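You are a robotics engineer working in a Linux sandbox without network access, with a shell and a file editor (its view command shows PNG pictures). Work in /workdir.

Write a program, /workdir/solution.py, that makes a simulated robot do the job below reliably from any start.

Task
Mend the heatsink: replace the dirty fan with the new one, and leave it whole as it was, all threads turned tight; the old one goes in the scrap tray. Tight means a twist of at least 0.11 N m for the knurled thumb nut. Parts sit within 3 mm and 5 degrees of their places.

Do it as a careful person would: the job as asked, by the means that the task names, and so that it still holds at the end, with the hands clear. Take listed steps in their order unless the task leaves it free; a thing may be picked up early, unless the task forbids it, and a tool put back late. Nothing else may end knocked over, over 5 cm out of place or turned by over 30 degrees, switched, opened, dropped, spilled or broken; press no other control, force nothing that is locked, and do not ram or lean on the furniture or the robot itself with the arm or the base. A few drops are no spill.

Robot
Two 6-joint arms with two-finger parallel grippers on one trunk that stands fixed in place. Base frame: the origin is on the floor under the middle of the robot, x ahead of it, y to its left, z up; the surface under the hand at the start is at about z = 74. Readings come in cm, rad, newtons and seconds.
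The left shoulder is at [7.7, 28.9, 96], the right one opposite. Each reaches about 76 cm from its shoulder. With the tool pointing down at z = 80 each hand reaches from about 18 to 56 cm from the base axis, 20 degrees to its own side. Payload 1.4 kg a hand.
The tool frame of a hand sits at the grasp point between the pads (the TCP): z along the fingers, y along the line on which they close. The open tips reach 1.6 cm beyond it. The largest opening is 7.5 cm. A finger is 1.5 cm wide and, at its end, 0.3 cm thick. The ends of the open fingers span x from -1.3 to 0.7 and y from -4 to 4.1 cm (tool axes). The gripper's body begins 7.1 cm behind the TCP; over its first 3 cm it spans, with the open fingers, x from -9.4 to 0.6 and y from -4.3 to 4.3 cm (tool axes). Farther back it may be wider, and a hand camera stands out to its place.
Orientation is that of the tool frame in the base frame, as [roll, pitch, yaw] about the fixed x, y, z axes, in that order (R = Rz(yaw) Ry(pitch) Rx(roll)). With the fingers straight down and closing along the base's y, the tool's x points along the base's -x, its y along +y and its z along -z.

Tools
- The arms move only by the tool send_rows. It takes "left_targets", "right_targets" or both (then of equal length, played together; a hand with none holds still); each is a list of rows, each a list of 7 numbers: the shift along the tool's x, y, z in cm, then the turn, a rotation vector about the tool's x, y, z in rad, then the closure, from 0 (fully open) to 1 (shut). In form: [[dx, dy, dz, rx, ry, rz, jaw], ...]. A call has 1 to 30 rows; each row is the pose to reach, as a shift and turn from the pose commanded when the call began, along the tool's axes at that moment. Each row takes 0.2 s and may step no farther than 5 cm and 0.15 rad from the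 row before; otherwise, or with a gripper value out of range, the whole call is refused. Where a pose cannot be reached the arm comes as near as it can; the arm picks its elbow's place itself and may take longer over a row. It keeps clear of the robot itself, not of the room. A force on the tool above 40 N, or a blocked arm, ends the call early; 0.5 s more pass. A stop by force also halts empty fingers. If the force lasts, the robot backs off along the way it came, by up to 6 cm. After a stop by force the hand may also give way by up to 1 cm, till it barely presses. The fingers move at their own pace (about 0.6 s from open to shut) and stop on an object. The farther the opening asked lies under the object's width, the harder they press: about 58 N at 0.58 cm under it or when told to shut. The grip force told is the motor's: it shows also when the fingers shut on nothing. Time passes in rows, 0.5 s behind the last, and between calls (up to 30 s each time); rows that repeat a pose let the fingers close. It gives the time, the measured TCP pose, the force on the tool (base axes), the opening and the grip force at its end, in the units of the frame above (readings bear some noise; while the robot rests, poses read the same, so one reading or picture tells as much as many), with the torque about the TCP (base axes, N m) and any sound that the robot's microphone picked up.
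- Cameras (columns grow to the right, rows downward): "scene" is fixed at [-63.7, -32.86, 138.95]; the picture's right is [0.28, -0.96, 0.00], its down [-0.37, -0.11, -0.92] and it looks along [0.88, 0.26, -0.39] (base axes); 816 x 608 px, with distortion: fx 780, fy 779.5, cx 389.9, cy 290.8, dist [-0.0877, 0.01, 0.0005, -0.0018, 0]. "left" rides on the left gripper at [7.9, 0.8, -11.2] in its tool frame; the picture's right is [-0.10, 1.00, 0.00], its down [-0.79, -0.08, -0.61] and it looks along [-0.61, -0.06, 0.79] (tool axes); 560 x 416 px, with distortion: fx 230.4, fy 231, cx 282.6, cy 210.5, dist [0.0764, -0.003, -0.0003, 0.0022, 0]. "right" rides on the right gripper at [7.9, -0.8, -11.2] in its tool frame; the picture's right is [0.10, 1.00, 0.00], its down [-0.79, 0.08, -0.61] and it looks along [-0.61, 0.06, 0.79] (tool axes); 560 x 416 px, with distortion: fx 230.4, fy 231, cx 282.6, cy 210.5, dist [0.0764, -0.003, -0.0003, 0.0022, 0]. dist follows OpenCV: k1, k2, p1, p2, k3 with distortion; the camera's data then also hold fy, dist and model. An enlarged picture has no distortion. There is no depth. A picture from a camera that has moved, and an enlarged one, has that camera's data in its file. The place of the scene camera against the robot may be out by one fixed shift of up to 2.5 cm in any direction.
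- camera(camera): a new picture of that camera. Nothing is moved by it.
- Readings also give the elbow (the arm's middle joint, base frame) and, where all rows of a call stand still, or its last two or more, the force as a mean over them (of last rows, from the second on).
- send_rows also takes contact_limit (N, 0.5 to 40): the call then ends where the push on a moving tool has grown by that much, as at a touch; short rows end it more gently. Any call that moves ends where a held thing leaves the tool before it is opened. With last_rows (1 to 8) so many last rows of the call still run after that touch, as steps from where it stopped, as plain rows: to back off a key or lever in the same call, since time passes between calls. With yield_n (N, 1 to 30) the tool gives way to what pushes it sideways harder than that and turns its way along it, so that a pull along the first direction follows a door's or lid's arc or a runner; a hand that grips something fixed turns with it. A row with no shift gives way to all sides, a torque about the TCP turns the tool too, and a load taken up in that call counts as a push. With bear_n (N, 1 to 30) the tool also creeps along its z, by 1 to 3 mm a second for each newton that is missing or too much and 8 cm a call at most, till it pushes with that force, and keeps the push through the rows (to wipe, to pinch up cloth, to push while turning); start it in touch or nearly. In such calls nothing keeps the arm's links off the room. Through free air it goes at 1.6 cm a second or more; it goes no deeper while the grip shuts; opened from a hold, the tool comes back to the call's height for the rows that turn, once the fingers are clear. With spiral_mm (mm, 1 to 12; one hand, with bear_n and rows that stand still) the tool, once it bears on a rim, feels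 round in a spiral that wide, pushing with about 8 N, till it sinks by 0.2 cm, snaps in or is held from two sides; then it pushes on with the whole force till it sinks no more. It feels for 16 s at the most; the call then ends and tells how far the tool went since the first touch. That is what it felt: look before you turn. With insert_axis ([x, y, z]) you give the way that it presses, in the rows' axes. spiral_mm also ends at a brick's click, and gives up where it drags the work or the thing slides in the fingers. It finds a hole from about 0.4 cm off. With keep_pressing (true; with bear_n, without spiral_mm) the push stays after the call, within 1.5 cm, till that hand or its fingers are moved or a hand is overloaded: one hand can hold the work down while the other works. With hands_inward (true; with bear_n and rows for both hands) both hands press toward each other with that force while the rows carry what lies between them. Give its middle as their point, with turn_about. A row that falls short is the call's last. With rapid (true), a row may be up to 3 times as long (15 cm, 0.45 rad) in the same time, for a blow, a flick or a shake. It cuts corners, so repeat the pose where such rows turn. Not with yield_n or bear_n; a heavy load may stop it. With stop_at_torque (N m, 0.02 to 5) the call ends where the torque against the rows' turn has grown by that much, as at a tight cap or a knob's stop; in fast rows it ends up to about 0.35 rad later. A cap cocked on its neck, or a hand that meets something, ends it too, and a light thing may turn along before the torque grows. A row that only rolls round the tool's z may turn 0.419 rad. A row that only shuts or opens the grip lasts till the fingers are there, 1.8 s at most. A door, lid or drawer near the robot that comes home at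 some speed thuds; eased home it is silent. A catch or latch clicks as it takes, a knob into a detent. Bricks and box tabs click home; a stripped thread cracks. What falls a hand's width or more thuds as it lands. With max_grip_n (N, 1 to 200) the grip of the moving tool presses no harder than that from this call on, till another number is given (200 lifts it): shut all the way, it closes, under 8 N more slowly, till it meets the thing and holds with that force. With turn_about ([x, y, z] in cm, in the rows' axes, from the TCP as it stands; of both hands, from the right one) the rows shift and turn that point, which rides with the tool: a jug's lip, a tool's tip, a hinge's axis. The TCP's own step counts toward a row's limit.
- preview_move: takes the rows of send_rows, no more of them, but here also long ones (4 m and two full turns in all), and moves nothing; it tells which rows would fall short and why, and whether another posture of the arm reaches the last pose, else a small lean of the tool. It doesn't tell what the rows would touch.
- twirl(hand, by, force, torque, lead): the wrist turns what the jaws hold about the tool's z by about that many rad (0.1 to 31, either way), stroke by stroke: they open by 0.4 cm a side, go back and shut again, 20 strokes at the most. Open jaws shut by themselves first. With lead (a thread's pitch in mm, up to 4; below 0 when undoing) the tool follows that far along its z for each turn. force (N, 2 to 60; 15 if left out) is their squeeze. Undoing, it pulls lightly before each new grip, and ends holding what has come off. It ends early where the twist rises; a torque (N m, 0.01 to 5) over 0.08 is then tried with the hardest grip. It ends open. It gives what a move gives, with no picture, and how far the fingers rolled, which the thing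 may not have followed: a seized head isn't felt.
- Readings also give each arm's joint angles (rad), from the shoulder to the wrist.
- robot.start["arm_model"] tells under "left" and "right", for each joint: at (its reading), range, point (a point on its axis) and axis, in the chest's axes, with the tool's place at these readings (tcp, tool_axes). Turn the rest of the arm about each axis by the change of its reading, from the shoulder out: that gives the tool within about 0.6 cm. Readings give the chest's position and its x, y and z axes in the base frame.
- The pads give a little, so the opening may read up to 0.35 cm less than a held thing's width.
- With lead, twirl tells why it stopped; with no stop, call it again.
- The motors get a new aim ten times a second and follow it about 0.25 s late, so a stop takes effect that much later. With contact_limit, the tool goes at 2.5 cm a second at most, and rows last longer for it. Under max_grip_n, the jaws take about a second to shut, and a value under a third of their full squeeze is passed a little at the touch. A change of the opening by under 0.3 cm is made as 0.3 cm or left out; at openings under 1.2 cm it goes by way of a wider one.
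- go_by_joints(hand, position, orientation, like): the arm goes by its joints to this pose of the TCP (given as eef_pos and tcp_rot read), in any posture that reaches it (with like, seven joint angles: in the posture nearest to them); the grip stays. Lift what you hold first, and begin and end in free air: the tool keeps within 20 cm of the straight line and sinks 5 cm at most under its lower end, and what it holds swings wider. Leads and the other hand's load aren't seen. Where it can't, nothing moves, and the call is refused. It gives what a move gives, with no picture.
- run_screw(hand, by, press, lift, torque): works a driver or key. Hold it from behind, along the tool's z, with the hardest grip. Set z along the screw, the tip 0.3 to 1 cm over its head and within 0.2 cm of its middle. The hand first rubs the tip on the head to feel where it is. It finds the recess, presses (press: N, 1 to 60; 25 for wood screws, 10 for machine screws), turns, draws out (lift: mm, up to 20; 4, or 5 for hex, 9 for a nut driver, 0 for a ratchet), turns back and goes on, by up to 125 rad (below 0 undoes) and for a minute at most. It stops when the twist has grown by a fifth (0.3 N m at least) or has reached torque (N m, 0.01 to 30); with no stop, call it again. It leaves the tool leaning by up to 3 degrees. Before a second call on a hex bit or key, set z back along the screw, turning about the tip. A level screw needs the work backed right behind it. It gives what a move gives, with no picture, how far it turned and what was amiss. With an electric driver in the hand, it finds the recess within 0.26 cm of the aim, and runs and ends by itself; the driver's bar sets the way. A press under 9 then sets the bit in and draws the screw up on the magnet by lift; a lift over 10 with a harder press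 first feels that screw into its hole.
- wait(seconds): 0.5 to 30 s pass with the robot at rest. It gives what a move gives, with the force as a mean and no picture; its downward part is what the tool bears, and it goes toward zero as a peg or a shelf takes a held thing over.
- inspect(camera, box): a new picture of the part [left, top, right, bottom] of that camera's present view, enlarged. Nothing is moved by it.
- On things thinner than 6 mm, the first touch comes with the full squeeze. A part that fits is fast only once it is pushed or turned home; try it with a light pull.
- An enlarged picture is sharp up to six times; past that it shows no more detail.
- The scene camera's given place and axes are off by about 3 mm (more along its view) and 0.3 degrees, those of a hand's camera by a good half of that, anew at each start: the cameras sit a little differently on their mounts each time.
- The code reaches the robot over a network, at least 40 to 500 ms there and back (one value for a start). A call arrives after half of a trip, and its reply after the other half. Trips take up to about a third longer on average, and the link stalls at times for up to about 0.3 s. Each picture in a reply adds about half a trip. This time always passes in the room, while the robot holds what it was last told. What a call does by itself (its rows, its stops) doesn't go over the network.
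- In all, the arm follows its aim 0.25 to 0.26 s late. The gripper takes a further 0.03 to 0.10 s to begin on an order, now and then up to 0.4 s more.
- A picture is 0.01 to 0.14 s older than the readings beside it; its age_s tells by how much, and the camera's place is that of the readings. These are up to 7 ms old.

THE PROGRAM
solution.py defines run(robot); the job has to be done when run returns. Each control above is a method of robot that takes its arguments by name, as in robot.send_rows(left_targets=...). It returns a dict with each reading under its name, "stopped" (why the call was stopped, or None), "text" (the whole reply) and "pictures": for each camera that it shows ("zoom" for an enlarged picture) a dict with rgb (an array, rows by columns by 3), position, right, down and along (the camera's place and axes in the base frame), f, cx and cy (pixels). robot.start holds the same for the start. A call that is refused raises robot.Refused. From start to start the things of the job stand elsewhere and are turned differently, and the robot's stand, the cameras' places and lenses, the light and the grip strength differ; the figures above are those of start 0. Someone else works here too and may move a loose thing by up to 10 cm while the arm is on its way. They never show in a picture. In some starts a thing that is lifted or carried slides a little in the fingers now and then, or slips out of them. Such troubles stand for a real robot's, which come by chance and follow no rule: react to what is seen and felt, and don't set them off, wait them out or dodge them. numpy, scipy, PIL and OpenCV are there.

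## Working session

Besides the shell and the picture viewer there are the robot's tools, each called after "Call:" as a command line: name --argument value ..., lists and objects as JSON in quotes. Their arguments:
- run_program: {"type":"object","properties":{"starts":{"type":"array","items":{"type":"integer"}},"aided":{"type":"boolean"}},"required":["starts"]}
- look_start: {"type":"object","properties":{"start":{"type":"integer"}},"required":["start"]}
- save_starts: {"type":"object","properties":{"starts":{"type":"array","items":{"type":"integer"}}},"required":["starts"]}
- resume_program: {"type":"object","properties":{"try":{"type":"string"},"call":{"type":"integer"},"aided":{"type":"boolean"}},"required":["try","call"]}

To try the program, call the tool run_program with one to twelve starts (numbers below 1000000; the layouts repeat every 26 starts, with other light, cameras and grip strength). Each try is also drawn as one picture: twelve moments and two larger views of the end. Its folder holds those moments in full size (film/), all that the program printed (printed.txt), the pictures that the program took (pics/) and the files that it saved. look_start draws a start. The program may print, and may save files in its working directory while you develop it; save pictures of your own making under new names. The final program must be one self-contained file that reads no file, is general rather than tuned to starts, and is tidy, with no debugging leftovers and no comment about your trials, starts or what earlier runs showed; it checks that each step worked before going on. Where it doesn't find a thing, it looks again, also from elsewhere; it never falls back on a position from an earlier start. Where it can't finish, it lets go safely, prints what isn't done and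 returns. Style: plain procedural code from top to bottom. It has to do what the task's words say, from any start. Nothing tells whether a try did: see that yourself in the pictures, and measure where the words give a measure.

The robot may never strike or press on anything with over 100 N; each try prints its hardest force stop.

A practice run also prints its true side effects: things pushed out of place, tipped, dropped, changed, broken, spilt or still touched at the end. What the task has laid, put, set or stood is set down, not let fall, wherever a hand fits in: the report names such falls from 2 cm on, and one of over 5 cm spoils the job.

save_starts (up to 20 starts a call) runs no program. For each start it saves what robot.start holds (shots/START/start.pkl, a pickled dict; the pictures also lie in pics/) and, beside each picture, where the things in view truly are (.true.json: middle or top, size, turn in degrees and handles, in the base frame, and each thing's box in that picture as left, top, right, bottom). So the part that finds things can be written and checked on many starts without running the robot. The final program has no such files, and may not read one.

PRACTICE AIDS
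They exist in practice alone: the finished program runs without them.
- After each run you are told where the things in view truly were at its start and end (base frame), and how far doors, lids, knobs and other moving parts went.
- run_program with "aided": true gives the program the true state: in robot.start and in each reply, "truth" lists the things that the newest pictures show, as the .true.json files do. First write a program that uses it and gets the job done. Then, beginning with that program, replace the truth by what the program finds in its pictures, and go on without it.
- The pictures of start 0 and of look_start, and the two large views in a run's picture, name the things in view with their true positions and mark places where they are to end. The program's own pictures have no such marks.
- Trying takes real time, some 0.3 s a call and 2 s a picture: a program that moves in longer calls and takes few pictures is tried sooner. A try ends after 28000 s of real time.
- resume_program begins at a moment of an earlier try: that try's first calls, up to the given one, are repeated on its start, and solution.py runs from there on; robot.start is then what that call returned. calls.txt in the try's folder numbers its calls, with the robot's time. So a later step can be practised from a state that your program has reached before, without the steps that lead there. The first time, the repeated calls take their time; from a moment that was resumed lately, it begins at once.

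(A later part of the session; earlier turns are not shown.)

```bash
cd /workdir; cat src/e_look.py src/h_job.py src/z_dev.py
```

```text
# ---------------------------------------------------------------- looking

ENOUGH = {'sink': 0.8, 'rest': 0.75, 'tray': 0.7, 'new fan': 0.6, 'dirty fan': 0.6, 'filter': 0.55,
          'guard': 0.58, 'nut': 0.45}
NUT_SLACK = (0.5, 0.5, 0.1, 0.005, 0.005, 0.15)
MAP_MIDDLE, MAP_RADIUS, MAP_CELL = np.array([42, 0, TABLE]), 34, 0.5
MAP_PLACES = MAP_MIDDLE + np.moveaxis(np.mgrid[-68:69, -68:69, 0:1][..., 0], 0, -1) * MAP_CELL
# The left hand's x, y, turn and tilt for looks over the table; the right hand mirrors them.
SURVEY_VIEWS = (((34, 10, -20, 20), (32, 13, -40, 0), (32, 13, 40, 0)),
                ((30, 13, 0, 0), (28, 25, 0, 0), (36, 2, 0, 8), (42, 20, 0, 25)),
                ((26, 2, -80, 0), (26, 2, 80, 0), (44, 0, -30, 20)))
FINGER_SOLIDS = ([(-4.1, 0, -2.65), (-1.75, -0.12, 0.1), (-0.45, -0.14, 1.4), (0.85, -0.1, 1.55),
                  (0.85, 0.25, 1.55), (0.85, 0.75, -1.4), (-4.1, 0.9, -2.65)],
                 [(0.85, 0.75, -1.4), (0.85, 2.1, -4.7), (0.85, 0, -1.4), (-4.1, 0, -2.65), (-6.3, 0, -4.7),
                  (-9.4, 0, -7.1), (-9.4, 3, -7.1), (0.85, 2.6, -7.1)])


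def develop(arm, picture, bare=False):
    """The picture with the camera's true pose and, unless bare, the hand and its load masked."""
    tool = where(arm)
    picture = dict(picture, camera=tool @ arm['mount'] @ inv(arm['given']) @ inv(arm['read']) @ camera_pose(picture))
    solids = [app(tool, (np.array(P) + [0, arm['opening'] / 2, 0]) * [1, s, 1]) for P in FINGER_SOLIDS for s in (-1, 1)]
    solids.append(app(tool, corners(5.3, 9, -5.5, -13) + [-5.3, 0, 0]))
    if arm['load']:
        solids.append(solid(arm['load'], tool @ arm['held'], 0.25))
    return cover(picture, [] if bare else solids)


def snap(arm, points=None):
    """A picture of the hand's camera, enlarged round the points if any are given.
    An arm that is nearly stretched needs time to stop swinging."""
    if arm['joints'][2] < 0.75:
        call('wait', seconds=0.8)
    if points is None:
        return call('camera', camera=arm['name'])['pictures'][arm['name']]
    uv = project(dict(arm['lens'], camera=where(arm) @ arm['mount']), points)
    size = np.array(arm['lens']['rgb'].shape[1::-1])
    low = np.clip(uv.min(0), 0, size - 40)
    box = np.r_[low, np.clip(uv.max(0), low + 40, size)].astype(int).tolist()
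    return call('inspect', camera=arm['name'], box=box)['pictures']['zoom']


def calibrate_mount(arm):
    """Finds how the camera sits on the hand from the outline of the fingers."""
    tool = where(arm)
    picture = develop(arm, snap(arm, app(tool, corners(3, arm['opening'] / 2 + 2, 2, -4))), bare=True)
    seen, share, _ = fit(picture, tool, lambda eye: finger_outline(arm['opening']),
                         (0.4, 0.4, 0.4, 0.006, 0.006, 0.006), (12, 9, 6, 4, 3, 2, 1.5))
    if share > 0.6:
        arm['mount'] = inv(seen) @ tool @ arm['mount']
    return share > 0.75


def stack_outline(eye):
    """The plate, with few points on its shadowy near edges, and whatever is uppermost on the studs."""
    plate = sink_outline(eye)
    top = next((name for name in ('guard', 'filter', 'dirty fan', 'new fan') if name in S['things'] and seated(name)), None)
    if top:
        upper = OUTLINE[top](eye - [0, 0, SEAT[top]])
        upper[:, 2] += SEAT[top]
    else:
        upper = np.vstack([line((x, y, 6.3), (x, y, 9.6), (1, 0, 0), 0, 30, 0.2) for x, y in STUDS.values()])
    return np.vstack([plate[plate[:, 2] > 0.5], plate[plate[:, 2] < 0.5][::5], upper])


def sink_in(arm, raw, radius=0):
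    """The heatsink's pose and the fit's information in a picture, or None."""
    picture, sink, spread = develop(arm, raw), place_of('sink'), np.array([1, 1, 1, 0.03, 0.03, 0.05])
    for wide in (False, True) if radius else (False,):
        rough, share, _ = (detect(picture, 'sink', turned(sink, 'sink', 18), radius, 2 * spread) if wide
                           else fit(picture, sink, sink_outline, spread))
        plain = share >= ENOUGH['sink']
        level = fit(picture, pose(rz(yaw_of(rough)), rough[:3, 3]), sink_outline, spread * [1, 1, 1, 0.01, 0.01, 1])[0]
        fits = [fit(picture, start, stack_outline, 0.4 * spread, (12, 10, 8, 6, 4, 3, 2, 1.5)[first:])
                for start in ((level, rough) if plain else (sink, level, rough)) for first in (0, 4)]
        seen, whole, information = max(fits, key=lambda result: result[1])
        DBG['sink'], DBG['stack'] = share, whole
        if whole > (0.3 if plain else 0.6):
            return seen, information
    return None


def snap_sink(arm):
    sink = place_of('sink')
    return snap(arm, np.vstack([solid('sink', sink, 1.0), app(sink, corners(3.3, 3.3, 11.8))]))


def see_sink(arm):
    """Brings the arm's errors and the heatsink's place up to date. The hand must not touch anything."""
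    before, raw = place_of('sink'), snap_sink(arm)
    sight = sink_in(arm, raw, 4)
    if sight is None:
        S['things']['sink']['sure'] = False
        raise RuntimeError('the heatsink is not where it was')
    learn(arm, *sight)
    if arm['trained'] and norm(diff(place_of('sink'), before) * [1, 1, 0, 0, 0, 5]) > 0.6:
        raise RuntimeError('the heatsink has moved')
    return raw


def remember(name, T, mounted=False):
    S['things'][name] = dict(pose=inv(place_of('sink')) @ T if mounted else T, mounted=mounted, sure=True)


def sight_of(arm, name, expected, spread, radius, raw=None, bare=False):
    """The thing's pose near the expected one, or None."""
    kind = kind_of(name)
    picture = develop(arm, raw or snap(arm, solid(name, expected, 1.0 + 0.4 * radius)), bare)
    if kind == 'nut':
        picture = shrunk(picture, min(1, 22 * norm(picture['camera'][:3, 3] - expected[:3, 3]) / picture['f']))
    if kind in ('rest', 'tray'):
        picture = cover(picture, [solid(other, place_of(other), 0.3) for other in ('guard', 'filter', 'dirty fan', 'sink')
                                  if other in S['things']])
    seen, share, _ = fit(picture, expected, OUTLINE[kind], spread)
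    if share < ENOUGH[kind] + 0.15:
        seen, share, _ = max((seen, share, None), detect(picture, kind, turned(expected, kind, 12), radius, spread),
                             key=lambda result: result[1])
    S.update(picture=picture, share=share)
    DBG['sight'] = (picture, seen, share)
    shaded = behind_shelf(picture['camera'][:3, 3], solid(name, expected, 1.0)).any()
    return seen if share >= ENOUGH[kind] * (0.7 if shaded else 1) and has_tint(picture, seen, kind) else None


def hub_label(T, radius):
    """The writing on the hub of the fan at T, from the last picture, in the fan's own axes."""
    steps = np.arange(-radius, radius, 0.025)
    grid = np.stack(np.meshgrid(steps, steps, [2.44]), -1)[:, :, 0]
    grey = sample(S['picture']['rgb'].astype(np.float32).mean(2), project(S['picture'], app(T, grid)))
    inside = np.hypot(grid[..., 0], grid[..., 1]) < 0.95
    return inside * (cv2.GaussianBlur(grey, (0, 0), 1) - cv2.GaussianBlur(grey, (0, 0), 3))


def locate(arm, name):
    """Looks at a thing from close by and notes its pose; raises RuntimeError if it has left its place."""
    thing, expected = S['things'][name], place_of(name)
    slack = {'nut': NUT_SLACK, 'rest': (0.5, 0.5, 0.2, 0.002, 0.002, 0.03),
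             'tray': (0.5, 0.5, 0.2, 0.002, 0.002, 0.03)}.get(kind_of(name), (0.5, 0.5, 0.4, 0.03, 0.03, 0.1))
    seen = sight_of(arm, name, expected, slack, 2.5)
    if seen is None:
        thing['sure'] = False
        arm['barred'] += [] if thing['mounted'] else [arm['command']]
        raise RuntimeError('the %s is not where it was' % name)
    if name == 'dirty fan' and thing['mounted']:
        S['label'] = hub_label(seen, 0.9)
    remember(name, seen, thing['mounted'])
    return seen


def check_hold(arm, raw=None):
    """Measures how the load lies in the fingers now, if it stands out from its background."""
    name, tool = arm['load'], where(arm)
    if not holds(arm, name):
        raise RuntimeError('the %s has left the fingers' % name)
    slack = (0.3, 0.3, 0.1, 0.01, 0.01, 0.001) if kind_of(name) == 'nut' else (0.3, 0.3, 0.3, 0.1, 0.1, 0.1)
    raw, best = raw or snap(arm, solid(name, tool @ arm['held'], 1.4)), (0, arm['held'])
    for pitch in (0,) if kind_of(name) == 'nut' else (0, -10, 10, -20, 20, -30, 30):
        seen = sight_of(arm, name, tool @ pose(rotv([0, rad(pitch), 0])) @ arm['held'], slack, 1.5 if pitch else 1.0, raw, bare=True)
        if seen is not None and S['share'] > best[0] + 0.05:
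            best = S['share'], inv(tool) @ seen
        if best[0] > ENOUGH[kind_of(name)] + 0.08:
            break
    arm['held'] = best[1]


def use(arm):
    """Learns an arm's errors round the heatsink before it first works."""
    if arm['trained']:
        return
    for turn, distance, tilt in ((0, 14, 0), (-65, 12, 0), (65, 12, 0), (0, 12, 24)):
        point = app(place_of('sink'), (0, 0, 3))
        views = [pinch(point, bearing(arm, point) + k * turn, t) @ pose(p=(0, 0, -distance))
                 for k in (1, 0.5) for t in range(tilt, 41, 8)]
        view = next((T for T in views if effort(arm, T, 7.5) < 3), None)
        if view is not None:
            travel(arm, view, 7.5)
            see_sink(arm)
    arm['trained'] = True


def pick_out(arm, raw, names):
    """Notes those of the big things that show in a wide picture."""
    for name in names:
        picture = develop(arm, raw)
        if name != 'sink':
            sink = place_of('sink')
            picture = cover(picture, [solid('sink', sink, 0.3), app(sink, corners(3.5, 3.5, 11.3))])
        loose = 2.0 if name == 'sink' else 0.6
        guesses = [turned(pose(p=(42, 0, TABLE + z)), name) for z in ((-2, 2) if name == 'sink' else (0,))]
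        seen, share, _ = max((detect(picture, name, g, 34, loose * np.array([1, 1, 1, 0.03, 0.03, 0.2])) for g in guesses),
                             key=lambda result: result[1])
        in_view = visible(picture, seen, OUTLINE[name])[4].mean()
        if share > ENOUGH[name] + 0.1 and in_view > (0.75 if name == 'sink' else 0.6):
            remember(name, pose(rz(yaw_of(seen)), (*seen[:2, 3], TABLE)))


def chart_table(arm, raw):
    """Adds to the map of bare table what this picture shows of it: smooth, bright and joined to the heatsink."""
    image, in_view = from_above(develop(arm, raw), MAP_MIDDLE, MAP_RADIUS, MAP_CELL)
    level = np.log(image + 25)
    slope = np.hypot(cv2.Sobel(level, cv2.CV_32F, 1, 0), cv2.Sobel(level, cv2.CV_32F, 0, 1)).max(2) / 8
    local = abs(app(inv(place_of('sink')), MAP_PLACES))
    ring = in_view & (abs(np.maximum(local[..., 0] - 8, local[..., 1] - 6.5) - 2) < 1)
    if ring.any():
        bright = image.mean(2) > 0.6 * np.percentile(image.mean(2)[ring], 75)
        patches = cv2.connectedComponents(np.uint8(in_view & bright & (slope < 0.035)), connectivity=4)[1]
        S['bare'] = S.get('bare', False) | np.isin(patches, patches[ring & (patches > 0)])


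def survey(names):
    """Looks over the table with both hands, from as many places as it takes to find the things."""
    for views in SURVEY_VIEWS:
        for side, arm in ((1, S['left']), (-1, S['right'])):
            for x, y, yaw, tilt in views:
                missing = [name for name in names if not S['things'].get(name, {}).get('sure')]
                if not missing and arm['looks'] > 2:
                    break
                travel(arm, pinch(np.array([x, side * y, TABLE + 23]), side * yaw, tilt), None if arm['load'] else 7.5)
                arm['looks'] += 1
                if not arm['gauged'] and not arm['trained']:
                    arm['gauged'] = calibrate_mount(arm)
                raw = snap(arm)
                if 'sink' in missing:
                    pick_out(arm, raw, ['sink'])
                    S['doubt'][-3:, -3:] += 9 * np.eye(3)
                sight = S['things'].get('sink', {}).get('sure') and sink_in(arm, raw, 8)
                if sight:
                    learn(arm, *sight)
                    chart_table(arm, raw)
                    pick_out(arm, raw, [name for name in missing if name != 'sink'])
    missing = [name for name in names if not S['things'].get(name, {}).get('sure')]
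    if missing:
        raise RuntimeError('not found: ' + ', '.join(missing))


# ---------------------------------------------------------------- the job

def recover():
    """After a mishap: notes a load that has gone, opens empty hands, and takes the hands back and up a little."""
    call('wait', seconds=0.5)
    for arm in (S[hand] for hand in HANDS):
        name = arm['load']
        if name and not holds(arm, name):
            remember(name, where(arm) @ arm['held'])
            S['things'][name]['sure'], arm['load'] = False, None
        if not arm['load'] and arm['width'] == 0:
            jaws(arm, min(7.5, arm['opening'] + 2))
        if arm['way_back']:
            send(arm, [arm['way_back'].pop()], 0.6)
        if where(arm)[2, 3] < TABLE + 15:
            lift(arm)


def attempt(step, *arguments):
    S['left']['barred'], S['right']['barred'] = [], []
    for tries in range(10):
        S['tries'] = tries
        try:
            if tries:
                recover()
            return step(*arguments)
        except RuntimeError as trouble:
            if tries == 9 or 'nowhere' in str(trouble) and tries > 1:
                raise
            DBG['mishap']()
            print('Trying again:', trouble)


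def note_stack():
    for name in ('dirty fan', 'filter', 'guard', *STUDS):
        S['things'][name] = dict(pose=pose(p=(*STUDS.get(name, (0, 0)), SEAT[kind_of(name)])), mounted=True, sure=True)
    survey(['sink', 'rest', 'tray', 'new fan'])


def withdraw(arm):
    """Sets down whatever the hand still holds and takes the hand out of the way."""
    try:
        attempt(recover)
        if arm['load']:
            attempt(stand, arm['load'])
        attempt(park, arm)
    except (RuntimeError, S['robot'].Refused) as trouble:
        print('The %s hand could not withdraw: %s.' % (arm['name'], trouble))


def run(robot):
    setup(robot)
    steps = [('find the things', note_stack),
             ('take off the first nut', take_off_nut, 'first nut'),
             ('take off the second nut', take_off_nut, 'second nut'),
             ('lay the guard aside', set_aside, 'guard', (0, 4, 1.0)),
             ('lay the filter aside', set_aside, 'filter', (0, -4, 1.2)),
             ('scrap the dirty fan', scrap, 'dirty fan'),
             ('mount the new fan', mount, 'new fan'),
             ('mount the filter', mount, 'filter'),
             ('mount the guard', mount, 'guard'),
             ('tighten the first nut', put_on_nut, 'first nut'),
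             ('tighten the second nut', put_on_nut, 'second nut')]
    del steps[:DBG.get('skip', 0)]
    try:
        while steps:
            DBG['step'](steps[0][0])
            attempt(*steps[0][1:])
            steps.pop(0)
    except (RuntimeError, robot.Refused) as trouble:
        print('Giving up: %s. Not done: %s.' % (trouble, ', '.join(step[0] for step in steps)))
    for hand in HANDS:
        withdraw(S[hand])


# dev hooks
import pickle,traceback,time
np.set_printoptions(precision=2,suppress=True,linewidth=200)
LOG=[]; NOTES=[]; T0=time.time()
def say(*a): NOTES.append(f"[{len(LOG)}] "+' '.join(f'{x:.2f}' if isinstance(x,float) else str(x) for x in a))
_call=call
def call(control,**kw):
    r=_call(control,**kw); LOG.append(dict(name=control,kw=kw,r={k:v for k,v in r.items() if k not in ('pictures','text')},cmd={h:S[h]['command'] for h in HANDS})); return r
def _small(p): return dict({k:v for k,v in p.items() if k not in('rgb','free')},jpg=cv2.imencode('.jpg',p['rgb'],[1,96])[1],free=cv2.imencode('.png',np.uint8(p['free']))[1])
_sight_of=sight_of
def sight_of(arm,name,expected,*a,**k):
    r=_sight_of(arm,name,expected,*a,**k); p,T,sh=DBG['sight']
    LOG[-1].setdefault('sights',[]).append(dict(pic=_small(p),name=name,T=T,share=sh,expected=expected,tool=where(arm)))
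    if r is None or not ('nut' in name and S['things'][name]['mounted']): say('  sight',name,'held' if arm['load']==name else '',float(sh),diff(T,expected)*[10,10,10,57,57,57])
    return r
_sink_in=sink_in
def sink_in(arm,raw,*a):
    r=_sink_in(arm,raw,*a)
    if r is None or DBG['sink']<.85: say('  sink share',DBG['sink'],DBG['stack'])
    LOG[-1].setdefault('sights',[]).append(dict(pic=_small(develop(arm,raw)),name='sink',T=r[0] if r else place_of('sink'),share=DBG['sink'],stack=DBG.get('stack'),E=stack_outline(app(inv(place_of('sink')),(where(arm)@arm['mount'])[:3,3])).astype(np.float16)))
    return r
_learn=learn
def learn(arm,*a):
    _learn(arm,*a); m,s=DBG['learn']
    if s>15 or not arm['trained']: say('  learn',arm['name'],m*[10,10,10,57,57,57],float(s))
_choose=plan_for
def plan_for(name,base,goals):
    try: return _choose(name,base,goals)
    finally:
        p=DBG['plan']
        if len(p)>1:
            T=on_base(base,p[3])@p[2]; say('  plan',name,float(p[0]),p[1]['name'],'tilt',int(180-lean_of(p[2])),'turn',int(heading(p[1],T)-bearing(p[1],T[:3,3])),'goal',p[3][:3,3],int(yaw_of(p[3])))
DBG['mishap']=lambda: say('MISHAP',traceback.format_exc().strip().split('\n')[-1][14:150],'@',' '.join(f.name for f in traceback.extract_tb(__import__('sys').exc_info()[2])[1:]))
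def _hunt(name,p,T,sh):
    say('  hunt',name,float(sh),T[:3,3],int(lean_of(T))); LOG[-1].setdefault('sights',[]).append(dict(pic=_small(p),name=name,T=T,share=sh))
DBG['hunt']=_hunt
def _step(t):
    S['nstep']=S.get('nstep',0)+1
    say('STEP',t,int(time.time()-T0),LOG[-1]['r'].get('clock') if LOG else 0)
    pickle.dump({k:v for k,v in S.items() if k not in('robot','picture')},open('ck%d.pkl'%len(LOG),'wb'))
DBG['step']=_step
DBG['peck']=lambda part,goal: say('  peck',(part[:3,3]-[*goal[:2,3],STUD_TIP])*10,diff(part,goal)[3:]*57,'hover',DBG['hover'][:3]*10)
DBG['stroke']=lambda rise: say('  stroke',DBG['rise']*10,DBG['sight'][2],min(S['left']['twist'],S['right']['twist']),max(S['left']['twist'],S['right']['twist']))
DBG['drag']=lambda arm,T,top,c: say('  drag',arm['name'],T[:3,3],int(180-lean_of(T)),'top',top,float(c))
DBG['grasp']=lambda d: say('  grasp',d[:3]*10)
DBG['label']=lambda s: say('  label',np.array(s))
DBG['lift']=lambda g: say('  lift',float(g))
DBG['twist']=lambda i,t: say('  twist',float(i),np.array(t))
DBG['pass']=lambda c,part,grasp,giver: say('  pass',float(c),giver['name'],'lean',int(lean_of(part)),'grasp',grasp[:3,3],'giver',inv(giver['held'])[:3,3])
_setup=setup
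def setup(robot):
    if 'RESUME' not in globals(): return _setup(robot)
    import base64,zlib
    S.update(pickle.loads(zlib.decompress(base64.b64decode(RESUME[0]))),robot=robot); LOG.extend({'r':{}} for _ in range(RESUME[1])); DBG['skip']=S['nstep']-1; S['nstep']-=1
_run=run
def run(robot):
    t0=time.time()
    try: _run(robot)
    except Exception as e: say('CRASH',traceback.format_exc()[-900:]); print('CRASH',repr(e))
    finally:
        say('END',time.time()-t0,time.process_time())
        open('notes.txt','w').write('\n'.join(NOTES)+'\n'); pickle.dump(dict(start=robot.start,log=LOG),open('log.pkl','wb'))
```

```bash
cd /workdir; sed -n 1,270p src/f_parts.py
```

```text
# ---------------------------------------------------------------- carrying parts

STUDS = {'first nut': (2.5, 2.5), 'second nut': (-2.5, -2.5)}
STUD_TIP = 9.8
SEAT = {'dirty fan': 5.8, 'new fan': 5.8, 'filter': 8.3, 'guard': 9.0, 'nut': 9.15}
# How high above a part's foot the fingers end, how wide they open for it, what they read on it,
# and by how much they may miss that height.
GRASP = {'dirty fan': (0.9, 7.5, 5.96, 0.5), 'new fan': (0.9, 7.5, 5.96, 0.5), 'filter': (0.33, 7.5, 5.96, 0.22),
         'guard': (0.27, 7.5, 5.57, 0.35), 'nut': (1.05, 3.6, 1.66, 0.35)}
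NUT_TILT = 13
MEETING, STAND_OFF = (37, 0, TABLE + 32), pose(p=(0, 0, -6))


def holder(name):
    return next((S[hand] for hand in HANDS if S[hand]['load'] == name), None)


def holds(arm, name):
    eyelets = 0.35 if name == 'guard' and not stands(place_of(name)) else 0
    return -0.25 < arm['opening'] - GRASP[kind_of(name)][2] < 0.25 + eyelets


def on_base(base, T):
    return T if base is None else place_of(base) @ T


def grasps_on_fallen_nut(resting):
    """The two slanted grasps with which a hand can tip the nut a quarter turn toward standing and,
    at a higher cost, those with which it can only carry it."""
    grips = ([(0, (0.65, 0, 0.45), 0, -37), (0, (0.25, 0, 0.3), 180, 51)] if lies(resting) else
             [(0, (0.6, 0, 0.25), 0, -38), (0, (0.2, 0, 0.25), 180, 52)])
    grips += [(7 + abs(tilt) / 30, (0, 0, 0.3), side, tilt) for side in (0, 180) for tilt in (0, 22, -22)]
    return [(cost, inv(resting) @ pinch(np.array(point), side, tilt)) for cost, point, side, tilt in grips]


def grasps_on(name):
    """The tool's poses on a part, each with a cost. Close to the shelf, a fan may be taken off its middle.
    A guard that has tipped over is taken by two of its eyelets."""
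    kind, T = kind_of(name), place_of(name)
    if stands(T):
        return [(abs(tilt - 10) / 15 + 3 * abs(x), pinch(rz(side) @ (x, 0, GRASP[kind][0]), side, tilt))
                for tilt in ((NUT_TILT, 0, 26, -20) if kind == 'nut' else (8, 0, 16, 24, 31, 37, -10, -22, -34))
                for side in range(0, 360, 45 if kind == 'nut' else 90)
                for x in ((0, -2, 2) if 'fan' in kind and T[0, 3] < 24 else (0,))]
    if kind == 'nut':
        return grasps_on_fallen_nut(LYING if lies(T) else HEAD_DOWN)
    offsets, height = {'guard': ((-2.5, 2.5), 0.25), 'filter': ((0, -2, 2), 0.2)}.get(kind, ((0, -2, 2), 1.2))
    grips = ([(tipped(kind, 180), rz(side) @ (x, 0, height), side) for side in SQUARE for x in offsets]
             + [(tipped(kind, 90, a), np.array([0, 0, 4.3]), side) for a in SQUARE
                for side in ((0, 180) if name == 'dirty fan' else (0,))])
    grasps = [(norm(point[:2]), inv(resting) @ pinch(point, side, tilt))
              for resting, point, side in grips for tilt in (8, 24, 38, -8, -24, -38)]
    return [(cost + 5 * (1 + (T @ grasp)[2, 2]), grasp) for cost, grasp in grasps]


def plan_for(name, base, goals):
    """The least cost, with its arm, its pose on the part and its goal. Goals are (extra cost, pose on base)."""
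    kind, arm = kind_of(name), holder(name)
    width, off_studs = GRASP[kind][1], STUD_TIP + 1.2 - SEAT[kind]
    if arm:
        grasps = [(0, arm, inv(arm['held']))]
    else:
        mounted = S['things'][name]['mounted']
        skip, rise = (('sink',), off_studs) if mounted else ((name, ground(place_of(name)[:3, 3], ('rest', 'tray'))[0]), 3.5)
        grasps = [(cost + 0.5 * (not S[hand]['trained']) + effort(S[hand], place_of(name) @ grasp, width, skip, rise), S[hand], grasp)
                  for hand in HANDS for cost, grasp in grasps_on(name)]
    plan = (100,)
    for cost, arm, grasp in sorted(grasps, key=lambda item: item[0]):
        for extra, goal in goals:
            if cost + extra < plan[0]:
                there = effort(arm, on_base(base, goal) @ grasp, width, (name, base), off_studs if base == 'sink' else 3.0)
                plan = min(plan, (cost + extra + there, arm, grasp, goal), key=lambda item: item[0])
    DBG['plan'] = plan
    return plan


def choose(name, base, goals):
    plan = plan_for(name, base, goals)
    if plan[0] >= 100:
        S['things'][name]['sure'] = bool(holder(name))
        raise RuntimeError('no arm can take the %s there' % name)
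    return plan[1:]


def fetch(name, base, goals):
    """Gets the part into a hand that can take it to one of the goals; gives the arm and the goal."""
    if holder(name):
        arm, _, goal = choose(name, base, goals)
        return arm, goal
    kind = kind_of(name)
    for _ in range(4):
        arm, grasp, goal = choose(name, base, goals)
        use(arm)
        planned, mounted = place_of(name), S['things'][name]['mounted']
        travel(arm, before_shelf(arm, over(planned @ grasp, 3.5)), GRASP[kind][1])
        if mounted:
            see_sink(arm)
        if norm(diff(locate(arm, name), planned) * [1, 1, 1, 6, 6, 6]) < 1.5:
            break
    move(arm, before_shelf(arm, over(place_of(name) @ grasp, 0.6), False))
    if mounted:
        see_sink(arm)
    part = locate(arm, name)
    move(arm, part @ grasp, 0.2)
    settle(arm, part @ grasp, 0.06 if mounted else 0.1)
    send(arm, [up(arm['command'], diff(arm['read'], arm['command'])[2])])
    jaws(arm, 0, 25)
    DBG['grasp'](diff(where(arm), part @ grasp))
    if not holds(arm, name) or abs(diff(where(arm), part @ grasp)[2]) > GRASP[kind][3]:
        arm['barred'].append(arm['command'])
        raise RuntimeError('the fingers did not close well on the %s' % name)
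    arm.update(load=name, held=inv(where(arm)) @ part)
    arm['held'][1, 3] = 0
    move(arm, before_shelf(arm, up(part @ grasp, STUD_TIP + 1.2 - SEAT[kind] if mounted else 2.5)), 0.25)
    remember(name, where(arm) @ arm['held'])
    if mounted:
        see_sink(arm)
    return arm, goal


def let_go(arm, T, mounted=False):
    """Opens the fingers on the load, which rests at T, and lifts the hand clear."""
    name = arm['load']
    if not holds(arm, name):
        raise RuntimeError('the %s has left the fingers' % name)
    jaws(arm, GRASP[kind_of(name)][1])
    arm['load'] = None
    remember(name, T, mounted)
    lift(arm)


def lay(name, base, goals):
    """Sets a part down at one of the goals and sees that it lies there."""
    just_seen = base is None or not S['things'][base]['sure']
    find(name)
    find(base)
    arm, goal = fetch(name, base, goals)
    travel(arm, up(on_base(base, goal) @ inv(arm['held']), 3.0))
    if not just_seen:
        planned = place_of(base)
        if norm(diff(locate(arm, base), planned)[:2]) > 1.5:
            raise RuntimeError('the %s has moved' % base)
    check_hold(arm)
    target = on_base(base, goal)
    press = 0.8 if 'nut' in name and stands(target) else 0.4
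    move(arm, up(target @ inv(arm['held']), -press), 0.25)
    let_go(arm, target)
    seen = locate(arm, name)
    if norm(diff(seen, target)[:2]) > 2 or abs(lean_of(seen) - lean_of(target)) > 10:
        raise RuntimeError('the %s does not lie well' % name)


def load_on_sink(arm):
    """The pose of the load in the heatsink's frame, by sight alone: it holds while the load touches."""
    sight = sink_in(arm, snap_sink(arm))
    if kind_of(arm['load']) != 'nut':
        check_hold(arm)
    return inv(sight[0] if sight else place_of('sink')) @ where(arm) @ arm['held']


def thread_on(arm, goal, depth, entered):
    """Lowers the load onto the studs' tips and rubs it toward its place until it goes on by entered cm."""
    def tool(height):
        return place_of('sink') @ up(goal, STUD_TIP + height - goal[2, 3]) @ inv(arm['held'])

    travel(arm, tool(1.2))
    for _ in range(5):
        see_sink(arm)
        check_hold(arm)
        move(arm, tool(0.3), 0.2)
        see_sink(arm)
        settle(arm, tool(0.25), 0.07)
        DBG['hover'] = diff(where(arm), tool(0.25))
        send(arm, [up(arm['command'], -0.25 - depth)], 0.15)
        for radius in (0.08, 0.12, 0.16, 0.2, None):
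            part = load_on_sink(arm)
            DBG['peck'](part, goal)
            miss = diff(place_of('sink') @ goal, place_of('sink') @ part) * [1, 1, 0, 0, 0, 1]
            if part[2, 3] < STUD_TIP - entered and lean_of(part) < 3 and norm(miss[:2]) < 0.25:
                return
            if radius is None or norm(miss[:2]) > 0.4 or lean_of(part) > 3:
                break
            centre = shift(arm['command'], 0.8 * miss)
            send(arm, [shift(centre, np.r_[rz(a) @ (radius, 0, 0), 0, 0, 0]) for a in range(0, 420, 60)] + [centre])
        move(arm, tool(1.2), 0.3)
    raise RuntimeError('the %s does not go onto the studs' % arm['load'])


def seated(name):
    T = S['things'][name]['pose']
    return (S['things'][name]['mounted'] and norm(T[:2, 3]) < 0.2 and abs(T[2, 3] - SEAT[name]) < 0.2
            and lean_of(T) < 3 and abs(wrap(yaw_of(T), 90)) < 3)


def read_hub(name):
    """Finds which way round a fan lies, by matching the writing on its hub with that of the old fan."""
    arm = look_at(place_of(name)[:3, 3], 9)
    if arm:
        seen = locate(arm, name)
        DBG['label']([cv2.matchTemplate(hub_label(seen @ spin(a), 1.05), S['label'], cv2.TM_CCOEFF_NORMED).max() for a in (0, 90, 180, 270)])
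        likeness = [cv2.matchTemplate(hub_label(seen @ spin(a), 1.05), S['label'], cv2.TM_CCOEFF_NORMED).max() for a in SQUARE]
        S['things'][name]['pose'] = S['things'][name]['pose'] @ spin(SQUARE[np.argmax(likeness)])


def needs_new_grip(name):
    return holder(name) and S['tries'] in (2, 5, 8)


def lay_ready(name):
    lay(name, None, [(cost + abs(yaw_of(inv(place_of('sink')) @ T)) / 15, T) for cost, T in free_places(name)])


def mount(name):
    """Puts a part onto the studs the way round that it belongs, by way of the table if the wrist
    cannot turn it so far at once, and sees that it sits."""
    find('sink')
    find_upright(name)
    if name == 'new fan' and not holder(name):
        read_hub(name)
    goals = [(20 * (a != 0), pose(rz(a), (0, 0, SEAT[name]))) for a in SQUARE]
    if needs_new_grip(name) or plan_for(name, 'sink', goals)[0] >= 100:
        lay_ready(name)
    arm, goal = fetch(name, 'sink', goals)
    while abs(yaw_of(goal)) > 1 and S['detours'].count(name) < 2:
        S['detours'].append(name)
        lay_ready(name)
        arm, goal = fetch(name, 'sink', goals)
    thread_on(arm, goal, 0.7, 0.3)
    move(arm, place_of('sink') @ up(goal, -0.4) @ inv(arm['held']), 0.25)
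    part = load_on_sink(arm)
    DBG['peck'](part, goal)
    if part[2, 3] > SEAT[name] + 0.3:
        raise RuntimeError('the %s sticks on the studs' % name)
    let_go(arm, place_of('sink') @ goal, mounted=True)
    see_sink(arm)
    locate(arm, name)
    if not seated(name):
        raise RuntimeError('the %s does not sit flat' % name)


def free_places(name, arm=None):
    """Goals on bare table, with room round them, well within reach of the arm that is to lay the part."""
    bare = S['bare'].copy()
    for other, thing in S['things'].items():
        if other != name and not thing['mounted'] and not holder(other):
            local, (a, b, _) = abs(app(inv(thing['pose']), MAP_PLACES)), SIZE[kind_of(other)]
            bare &= np.hypot(local[..., 0], local[..., 1]) > 2.5 if a < 1 else (local[..., 0] > a) | (local[..., 1] > b)
    room = cv2.distanceTransform(np.uint8(bare), cv2.DIST_L2, 5) * MAP_CELL - SIZE[kind_of(name)][0]
    x, y = MAP_PLACES[..., 0], MAP_PLACES[..., 1]
    arms = [arm or holder(name) or S[hand] for hand in HANDS]
    reach = np.min([np.hypot(x - a, y - b) for a, b, _ in (each['model']['point'][0] for each in arms)], 0)
    cost = (0.5 * np.maximum(0, 7 - room) + 2 * np.maximum(0, 3 - room) + 50 * (room < 1)
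            + 0.1 * np.hypot(x - 36, y) + np.maximum(0, 27 - x) + 0.7 * np.maximum(0, reach - 44))
    places = []
    for _ in range(20):
        best = np.unravel_index(cost.argmin(), cost.shape)
        places.append((cost[best], MAP_PLACES[best]))
        cost[np.linalg.norm(MAP_PLACES - MAP_PLACES[best], axis=2) < 3.5] = 1000
    return [(extra - places[0][0], pose(rz(a), place)) for extra, place in places for a in range(0, 360, 45)]


def stand_nut(name):
    """Stands a nut on the table. One that has fallen over is tipped up by quarter turns, and is
    first laid elsewhere or pointed another way if no hand can tip it where it is."""
    def next_grasp(T):
        best = 100
        for cost, grasp in grasps_on_fallen_nut(LYING):
            if cost < best:
```

```bash
cd /workdir; sed -n 271,520p src/f_parts.py
```

```text
                best = min(best, *(cost + effort(S[hand], T @ grasp, 3.6, (name,), 3.5) for hand in HANDS))
        return best

    def plan_from(T):
        remember(name, T)
        return plan_for(name, None, goals)[0]

    for _ in range(5):
        now, places = place_of(name), free_places(name)
        goals = places + [(cost + 10 + next_grasp(T @ LYING), T @ LYING) for cost, T in places[:80] if not stands(now)]
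        if not stands(now) and not lies(now):
            goals += [(cost + 20, T @ HEAD_DOWN) for cost, T in places[:80] if norm(diff(T, now)[:2]) > 3]
            if not holder(name):
                remember(name, min((now @ spin(a) for a in range(0, 360, 30)), key=plan_from))
        lay(name, None, goals)
        if stands(place_of(name)):
            return
    raise RuntimeError('the %s cannot be stood up' % name)


def plan_pass(name, giver, taker):
    """A pose of the part in the air, and a grasp from its upper side with which the taker can lay it on the table."""
    def meeting(arm, T):
        return effort(arm, T, 7.5) + effort(arm, T @ STAND_OFF, 7.5)

    def crowding(grasp):
        A, B, radii = app(inv(giver['held']), HAND_BALLS[:, None, :3]), app(grasp, HAND_BALLS[:, :3]), HAND_BALLS[:, 3]
        return 10 * max(0, 1.5 - (np.linalg.norm(A - B, axis=2) - radii - radii[:, None]).min())

    places, grasps = free_places(name, taker), []
    for tilt in (8, -10, 24, 35):
        laying = min(cost + effort(taker, T @ pinch(np.array([0, 0, 0.2]), 0, tilt), 7.5, (name,), 3) for cost, T in places)
        for x in (0,) if name == 'guard' else (0, -1.5, 1.5):
            grips = [pinch(rz(side) @ (x, 0, 0.7 if 'fan' in name else -0.4), side, tilt) for side in SQUARE]
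            grasps += [(laying / 3 + 2 * abs(x) + crowding(grasp), grasp) for grasp in grips]
    toward = 90 if taker['name'] == 'left' else -90
    parts = [pose(rz(toward + turn) @ rotv([0, rad(lean), 0]) @ rz(a), MEETING)
             for turn in (0, -25, 25) for lean in (20, 45, 70, 90, 110, 135) for a in range(0, 360, 45)]
    plan = (100,)
    for giving, part in sorted(((meeting(giver, part @ inv(giver['held'])), part) for part in parts), key=lambda item: item[0]):
        for extra, grasp in grasps:
            if giving + extra < plan[0]:
                plan = min(plan, (giving + extra + meeting(taker, part @ grasp), part, grasp), key=lambda item: item[0])
    if plan[0] >= 100:
        raise RuntimeError('the %s cannot be passed on' % name)
    DBG['pass'](*plan, giver)
    return plan[1:]


def hand_over(name):
    """Turns a part over by passing it to the other hand."""
    giver = holder(name)
    taker = other_arm(giver)
    part, grasp = plan_pass(name, giver, taker)
    park(taker)
    jaws(taker, 7.5)
    park(giver)
    glide(giver, part @ inv(giver['held']))
    part = where(giver) @ giver['held']
    glide(taker, part @ grasp @ STAND_OFF)
    move(taker, part @ grasp)
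    settle(taker, part @ grasp, 0.15)
    jaws(taker, 0, 25)
    passed = holds(taker, name)
    empty, full = (giver, taker) if passed else (taker, giver)
    jaws(empty, 7.5)
    empty['load'] = None
    full.update(load=name, held=inv(where(full)) @ part)
    move(empty, where(empty) @ STAND_OFF)
    park(empty)
    park(full)
    if not passed:
        raise RuntimeError('the other hand has missed the %s' % name)


def stand(name):
    """Sets a part down on the table the right way up."""
    if kind_of(name) == 'nut':
        return stand_nut(name)
    if not holder(name):
        use(S['left'])
        use(S['right'])
        fetch(name, None, [(0, up(place_of(name), 8))])
    if holder(name)['held'][2, 2] > -0.7 and plan_for(name, None, free_places(name))[0] >= 30:
        hand_over(name)
    lay(name, None, [(cost, T if 'fan' in name else up(T, 0.6)) for cost, T in free_places(name)])


def find_upright(name):
    find(name)
    if not stands(place_of(name)):
        stand(name)


def set_aside(name, place):
    """Lays a part on the parts rest or, if it has fallen and cannot go there at once, on the table."""
    goals = [(0, pose(rz(a), place)) for a in SQUARE]
    find(name)
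    if stands(place_of(name)) and plan_for(name, 'rest', goals)[0] < 100:
        lay(name, 'rest', goals)
    else:
        stand(name)


def scrap(name):
    """Lays a fan in the scrap tray, flat if it can be done."""
    ways = [(0, np.eye(4)), (2, tipped(name, 180))] + [(20, tipped(name, 90, a)) for a in SQUARE]
    lay(name, 'tray', [(cost, pose(rz(a), (0, 0, 0.4)) @ T) for cost, T in ways for a in SQUARE])


def ground(place, bases=('sink', 'rest', 'tray')):
    """What a part lies on at this place, and how high above the table."""
    for base in bases:
        if (abs(app(inv(place_of(base)), place))[:2] < SIZE[base][:2]).all():
            return base, {'sink': 1.0, 'rest': 1.1, 'tray': 0.4}[base]
    return None, 0.0


def look_at(spot, distance, turn=0, lean=0):
    """Points a free hand at a spot so that the robot's shelf hides little of it; gives the arm, or None."""
    def cost(arm, extra, T):
        eye = (T @ arm['mount'])[:3, 3]
        hidden = behind_shelf(eye, spot + (0, 0, 2) - np.outer(range(6), (1, 0, 0))).sum()
        return extra + effort(arm, T, 7.5) + (not arm['trained']) + max(0, 24 - eye[0]) / 2 + 3 * hidden

    views = [(S[hand], abs(tilt - lean) / 10 + abs(a - turn) / 20 + 8 * (1 - k),
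              pinch(spot, bearing(S[hand], spot) + a, tilt) @ pose(p=(0, 0, -k * distance)))
             for hand in HANDS if not S[hand]['load'] for a in (0, -50, 50, -75, 75, -100, 100)
             for tilt in range(0, 51, 10) for k in ((1, 0.75) if distance > 15 else (1,))]
    arm, _, view = best = min(views, key=lambda item: cost(*item))
    if cost(*best) < 30:
        use(arm)
        travel(arm, view, 7.5)
        return arm


def search_round(arm, name, spot):
    """The pose of a part that rests within about 11 cm of the spot, or None. Likely places get a closer look."""
    def view(place, radius):
        known = [solid(other, place_of(other), 0.2) for other, thing in S['things'].items()
                 if kind_of(other) in GRASP and thing['sure'] and not holder(other)]
        cooler = [app(place_of('sink'), box) for box in (corners(4.2, 4, 6, 1), corners(6, 2.8, 4.5, 1))]
        raw = snap(arm, place + corners(radius, radius, 2 * SIZE[kind][0]))
        return cover(develop(arm, raw), known + cooler if spot[2] < TABLE + 3 else [])

    def telling(T):
        eye = app(inv(T), picture['camera'][:3, 3])
        return kind == 'nut' or abs(eye[2] - 1) > 0.3 * norm(eye)

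    def guesses(place):
        groups = ([T for T in turned(pose(p=place) @ resting, kind) if telling(T)] for resting in restings(kind))
        return [group for group in groups if group]

    kind, places = kind_of(name), []
    slack, count = (NUT_SLACK, 12) if kind == 'nut' else ((1, 1, 1, 0.2, 0.2, 0.2), 3)
    picture = view(spot, 9)
    hints = [fit(picture, T, OUTLINE[kind], slack) for group in guesses(spot)
             for T in search(picture, group, OUTLINE[kind], SIZE[kind], 12, count)]
    for hint, share, _ in sorted(hints, key=lambda result: -result[1]):
        place = np.r_[solid(name, hint).mean(0)[:2], max(spot[2] - 0.3, TABLE + ground(hint[:3, 3])[1])]
        if share < 0.3 or not telling(hint) or len(places) > 2 or any(norm(place - other) < 2 for other in places):
            continue
        places.append(place)
        close = view(place, SIZE[kind][0] + 2.5)
        seen, share, _ = max((detect(close, kind, group, 2.5, slack, count) for group in guesses(place) + [[hint]]),
                             key=lambda result: result[1] * telling(result[0]))
        DBG['hunt'](name, close, seen, share)
        if (share > (0.7 if kind == 'dirty fan' else 0.55) and telling(seen) and solid(name, seen)[:, 2].mean() > spot[2] - 1
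                and visible(close, seen, OUTLINE[kind])[4].mean() > (0.7 if kind == 'nut' else 0.55)):
            return seen
    return None


def search_stack(name):
    """The pose of a part on the studs or on top of them, or None, and whether it shows plainly."""
    kind, sink = kind_of(name), place_of('sink')
    seat = sink @ pose(rz(yaw_of(inv(sink) @ place_of(name))), (*STUDS.get(name, (0, 0)), SEAT[kind]))
    arm = look_at(seat[:3, 3] - [0, 0, 4], 9 if kind == 'nut' else 13)
    if not arm:
        return None, False
    see_sink(arm)
    seen = sight_of(arm, name, up(seat, 0.2), *((NUT_SLACK, 0.5) if kind == 'nut' else ((1, 1, 1, 0.2, 0.2, 0.2), 2.5)))
    if seen is not None and seen[2, 3] < seat[2, 3] - 0.35:
        seen = None
    plain = seen is not None and S['share'] > 0.6
    for height in () if plain or kind == 'nut' else (SEAT[kind] + 0.8, STUD_TIP):
        perched = search_round(arm, name, app(sink, (0, 0, height)))
        if perched is not None and solid(name, perched)[:, 2].mean() > seat[2, 3]:
            return perched, True
    return seen, plain


def hunt(name):
    """Looks for a part on the stack, if it was last near there, and then in widening rings on the table.
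    A faint sight on the stack counts only if the table shows nothing."""
    last = place_of(name)[:3, 3]
    local = app(inv(place_of('sink')), last)
    on_stack, plain = search_stack(name) if norm(local[:2]) < 8 and local[2] > 5 else (None, False)
    rings = ((0, 1, 0, 0), (0, 1, 100, 0), (0, 1, -100, 0), (0, 1, 50, 20), (0, 1, -50, 20),
             (10, 6, 0, 0), (10, 3, 100, 0), (10, 3, -100, 0), (21, 12, 0, 0))
    for radius, count, turn, lean in () if plain else rings:
        for k in range(count):
            spot = np.r_[last[:2], TABLE + 0.3] + rz(360 * k / count + turn) @ [radius, 0, 0]
            spot[0] = max(spot[0], S['shelf'] - 2)
            arm = look_at(spot, 16, turn, lean)
            seen = search_round(arm, name, spot) if arm else None
            if seen is not None:
                return remember(name, seen)
    if on_stack is None:
        raise RuntimeError('the %s is nowhere to be seen' % name)
    remember(name, on_stack, mounted=True)


def draw_out(name):
    """Drags a part a little way out from under the shelf, with the tips of the shut fingers on its nearest corner."""
    def cost(arm, T):
        return (effort(arm, T, 0, (name,)) + effort(arm, shift(T, pull), 0, (name,)) + (not arm['trained'])
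                + 15 * max(0, app(T, (-0.45, 0, 1.45))[0] - top[0]) + 3 * abs(T[0, 2]))

    box, pull = solid(name, place_of(name)), np.array([5, 0, 0, 0, 0, 0.0])
    top = np.r_[(0.4 * box.mean(0) + 0.6 * box[box[:, 0].argmax()])[:2], box[:, 2].max()]
    touches = [(S[hand], before_shelf(S[hand], pinch(top, 0, -tilt), False)) for hand in HANDS for tilt in (10, 20, 30, 38, 44)]
    arm, touch = min(touches, key=lambda item: cost(*item))
    DBG['drag'](arm, touch, top, cost(arm, touch))
    if cost(arm, touch) >= 150:
        raise RuntimeError('the %s lies out of reach under the shelf' % name)
    use(arm)
    travel(arm, before_shelf(arm, up(touch, 2)), 0)
    S['things'][name]['sure'] = False
    way = [before_shelf(arm, up(touch, 0.6), False), touch, up(touch, -0.7), shift(up(touch, -0.7), pull), shift(up(touch, 2), pull)]
    send(arm, [aim(arm, T) for T in way], 0.3)
    S['things'][name]['pose'] = shift(place_of(name), pull)


def find(name):
    """Finds a thing again if it has left its place, and gets it out if it has gone under the shelf."""
    if name is None or holder(name):
        return
    for _ in range(5):
        if not S['things'][name]['sure']:
            hunt(name) if kind_of(name) in GRASP else survey([name])
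        if 'fan' not in name or place_of(name)[0, 3] > S['shelf'] + 3.5:
            return
        draw_out(name)
    raise RuntimeError('the %s does not come out from under the shelf' % name)
```

```bash
cd /workdir; cat src/g_nuts.py; cat rs.py stop.txt
```

```text
# ---------------------------------------------------------------- the thumb nuts
# A nut is turned in strokes of the whole hand, which leans so that the wrist stays over the stud.
# A stroke runs from a swing (in degrees) to one side of the arm's bearing to as much on the other.

SWINGS = (100, 85, 70, 55, 40)
PITCH = 0.07
FREE_RISE = 0.42


def nut_seat(name, rise=0.0):
    return pose(p=(*STUDS[name], SEAT['nut'] + rise))


def nut_grip(arm, name, rise, turn):
    point = app(place_of('sink') @ nut_seat(name, rise), (0, 0, GRASP['nut'][0]))
    return pinch(point, bearing(arm, point) + turn, NUT_TILT)


def nut_arm(name):
    """The arm that turns a nut on its stud most easily, ready for work, and its swing."""
    def cost(arm, span):
        return sum(effort(arm, nut_grip(arm, name, 0, a), 3.6, ('sink',), 3) for a in (-span, 0, span)) - span / 5

    use(min(((S[hand], span) for hand in HANDS for span in SWINGS), key=lambda item: cost(*item))[0])
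    return min(((S[hand], span) for hand in HANDS for span in SWINGS if S[hand]['trained']), key=lambda item: cost(*item))


def swing(arm, name, rise, a, b):
    turns = np.linspace(a, b, int(abs(b - a) / 7.8) + 2)[1:]
    return [aim(arm, nut_grip(arm, name, rise, turn)) for turn in turns]


def nut_rise(arm, name, raw, guess):
    """How far the nut stands above its seat, from where the line of sight to it passes the stud."""
    seat = place_of('sink') @ nut_seat(name)
    seen = sight_of(arm, name, up(seat, guess), (0.3, 0.3, 0.05, 0.003, 0.003, 0.001), 0.6, raw)
    if seen is not None:
        eye, top = app(inv(seat), [S['picture']['camera'][:3, 3], app(seen, (0, 0, 1.5))])
        ray = top - eye
        nearest = eye - ray * (eye[:2] @ ray[:2]) / (ray[:2] @ ray[:2])
        DBG['rise'] = nearest - [0, 0, 1.5]
        if norm(nearest[:2]) < 0.25 and -0.3 < nearest[2] - 1.5 < FREE_RISE + 0.3:
            return nearest[2] - 1.5
    S['things'][name]['sure'] = False
    raise RuntimeError('the %s does not show on its stud' % name)


def reach_nut(arm, name, rise, turn):
    """Lowers the open fingers round the nut on its stud; gives how far it stands above its seat."""
    send(arm, [aim(arm, nut_grip(arm, name, rise + z, turn)) for z in (1.0, 0.6, 0.3, 0.1, 0.1)])
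    rise = nut_rise(arm, name, see_sink(arm), rise)
    remember(name, place_of('sink') @ nut_seat(name, rise), mounted=True)
    settle(arm, nut_grip(arm, name, rise, turn), 0.13)
    return rise


def grip_nut(arm, name, force):
    jaws(arm, 0, force)
    if not holds(arm, name):
        raise RuntimeError('the fingers did not close on the %s' % name)


def swing_back(arm, name, rise, a, b):
    jaws(arm, GRASP['nut'][1])
    send(arm, [aim(arm, nut_grip(arm, name, rise + z, a)) for z in (0.7, 1.4)] + swing(arm, name, rise + 1.4, a, b))


def come_to_nut(name, side):
    """Brings a hand over a nut on its stud, swung to one side; gives the arm, its swing and the nut's rise."""
    arm, span = nut_arm(name)
    travel(arm, nut_grip(arm, name, 2.8, side * span), GRASP['nut'][1])
    return arm, span, nut_rise(arm, name, see_sink(arm), S['things'][name]['pose'][2, 3] - SEAT['nut'])


def height_over_sink(arm):
    sight = sink_in(arm, snap_sink(arm))
    return app(inv(sight[0]) @ where(arm), (0, 0, 0))[2] if sight else np.nan


def comes_away(arm, raised):
    """Whether the hand, with its fingers shut on a nut, follows a light pull up to the raised pose."""
    low = height_over_sink(arm)
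    move(arm, raised, 0.2)
    gain = height_over_sink(arm) - low
    DBG['lift'](gain)
    return gain > 0.35


def unscrew(name):
    """Turns a nut off its stud and keeps it in the hand."""
    arm, span, rise = come_to_nut(name, -1)
    for stroke in range(2000 // span):
        rise = reach_nut(arm, name, rise, -span)
        DBG['stroke'](rise)
        held = inv(where(arm)) @ place_of(name)
        grip_nut(arm, name, 30 if stroke > 0 and rise > 0.07 else 200)
        send(arm, swing(arm, name, rise - 0.25, -span, span))
        rise += PITCH * span / 180
        if rise > FREE_RISE - 0.1:
            if comes_away(arm, nut_grip(arm, name, rise + 0.9, span)):
                break
            move(arm, nut_grip(arm, name, rise - 0.2, span), 0.3)
        swing_back(arm, name, rise, span, -span)
    else:
        raise RuntimeError('the %s does not come off' % name)
    held[1, 3] = 0
    arm.update(load=name, held=held)
    move(arm, nut_grip(arm, name, 2.0, span), 0.3)
    remember(name, where(arm) @ held)
    see_sink(arm)


def take_off_nut(name):
    find('sink')
    find(name)
    if S['things'][name]['mounted']:
        unscrew(name)
    stand(name)


def start_nut(name):
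    """Sets a nut on its stud, gives it a first stroke under a light push and tries it with a light pull."""
    def facing_to(turn):
        """The nut on its seat, turned so that the hand stands turn degrees from the arm's bearing."""
        tool = place_of('sink') @ nut_seat(name) @ inv(arm['held'])
        return nut_seat(name) @ spin(bearing(arm, tool[:3, 3]) + turn - heading(arm, tool))

    def reached(turn):
        return effort(arm, place_of('sink') @ facing_to(turn) @ inv(arm['held']), 3.6, ('sink',), 2) < 30

    arm, _ = fetch(name, 'sink', [(0, nut_seat(name) @ spin(a)) for a in range(0, 360, 45)])
    first = next((a for a in range(80, -41, -15) if reached(a)), 0)
    last = next((a for a in range(first, -100, -15) if not reached(a - 15)), -100)
    goal = facing_to(first)
    thread_on(arm, goal, 0.65, 0.11)
    pivot = place_of('sink') @ up(goal, FREE_RISE - 0.5)
    stroke = [pivot @ spin(-a) @ inv(arm['held']) for a in np.linspace(0, first - last, 25)]
    send(arm, [aim(arm, T) for T in stroke[1:]])
    DBG['peck'](load_on_sink(arm), goal)
    if comes_away(arm, up(stroke[-1], 1.35)):
        raise RuntimeError('the %s has not taken the thread' % name)
    move(arm, up(stroke[-1], 0.3), 0.3)
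    let_go(arm, place_of('sink') @ nut_seat(name, FREE_RISE - PITCH / 2), mounted=True)


def run_down(arm, name, span, rise):
    """Turns a nut down to its seat with a grip that slips before it strains the thread; None if it will not go."""
    heights, step = [], PITCH * span / 180
    while len(heights) < 3 or heights[-3] - heights[-1] > 1.4 * step or heights[-1] > 0.14:
        if len(heights) > 6 and heights[-7] - heights[-1] < step:
            return None
        rise = reach_nut(arm, name, rise, span)
        heights.append(rise)
        grip_nut(arm, name, 15)
        send(arm, swing(arm, name, rise - (0.5 if rise > 0.3 else 0.1), span, -span))
        DBG['stroke'](rise)
        swing_back(arm, name, rise, -span, span)
    return rise


def twist_at_rest(arm):
    call('wait', seconds=0.7)
    return arm['twist']


def tighten(name):
    """Runs a nut down, then turns it in small steps until the wrist feels nearly twice the twist asked for."""
    arm, span, rise = come_to_nut(name, 1)
    rise = run_down(arm, name, span, rise)
    if rise is None:
        unscrew(name)
        raise RuntimeError('the %s does not run down' % name)
    for _ in range(500 // span):
        rise = reach_nut(arm, name, rise, span)
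        send(arm, swing(arm, name, rise, span, span - 15))
        idle, twists = twist_at_rest(arm), []
        grip_nut(arm, name, 200)
        for turn in range(span - 15, 7 - span, -8):
            send(arm, swing(arm, name, rise, turn, turn - 8))
            twists.append(twist_at_rest(arm) - idle)
            if sum(twist > 0.2 for twist in twists) > 1 or len(twists) > 3 and min(twists[-4:]) > 0.15:
                DBG['twist'](idle, twists)
                jaws(arm, GRASP['nut'][1])
                return lift(arm)
        DBG['twist'](idle, twists)
        swing_back(arm, name, rise, turn - 8, span)
    raise RuntimeError('the %s does not come tight' % name)


def put_on_nut(name):
    find('sink')
    find_upright(name)
    if needs_new_grip(name):
        stand(name)
    if not S['things'][name]['mounted']:
        start_nut(name)
    tighten(name)
# python3 rs.py RUN ck [call [code]] : builds solution.py that resumes with that checkpoint's state (call must be a picture or wait)
import sys,pickle,zlib,base64,os,numpy as np
os.system('sh mk.sh')
from sv import *
S.update(pickle.load(open(f'runs/{sys.argv[1]}/ck{sys.argv[2]}.pkl','rb')))
n=sys.argv[3] if len(sys.argv)>3 else sys.argv[2]
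if n!=sys.argv[2]:
    L=load(sys.argv[1])['log']
    for l in L[int(sys.argv[2]):int(n)]:
        note(l['r'])
        for h in HANDS:
            if h+'_targets' in l['kw']: S[h]['width']=7.5*(1-l['kw'][h+'_targets'][-1][6])
    for h in HANDS: S[h]['command']=L[int(n)-1]['cmd'][h]
for h in HANDS: S[h].setdefault('way_back',[])
S['shelf']=SHELF_FRONT+where(S['right'])[0,3]-S['right']['read'][0,3]
if len(sys.argv)>4: exec(sys.argv[4])
for h in ('left','right'): S[h]['lens']=dict(S[h]['lens'],rgb=np.zeros_like(S[h]['lens']['rgb']))
open('solution.py','a').write('RESUME=(%r,%s)\n'%(base64.b64encode(zlib.compress(pickle.dumps(dict(S)))).decode(),n))
_mount=mount
def mount(name):
    if name!='new fan': raise SystemError('stop')
    _mount(name)
```

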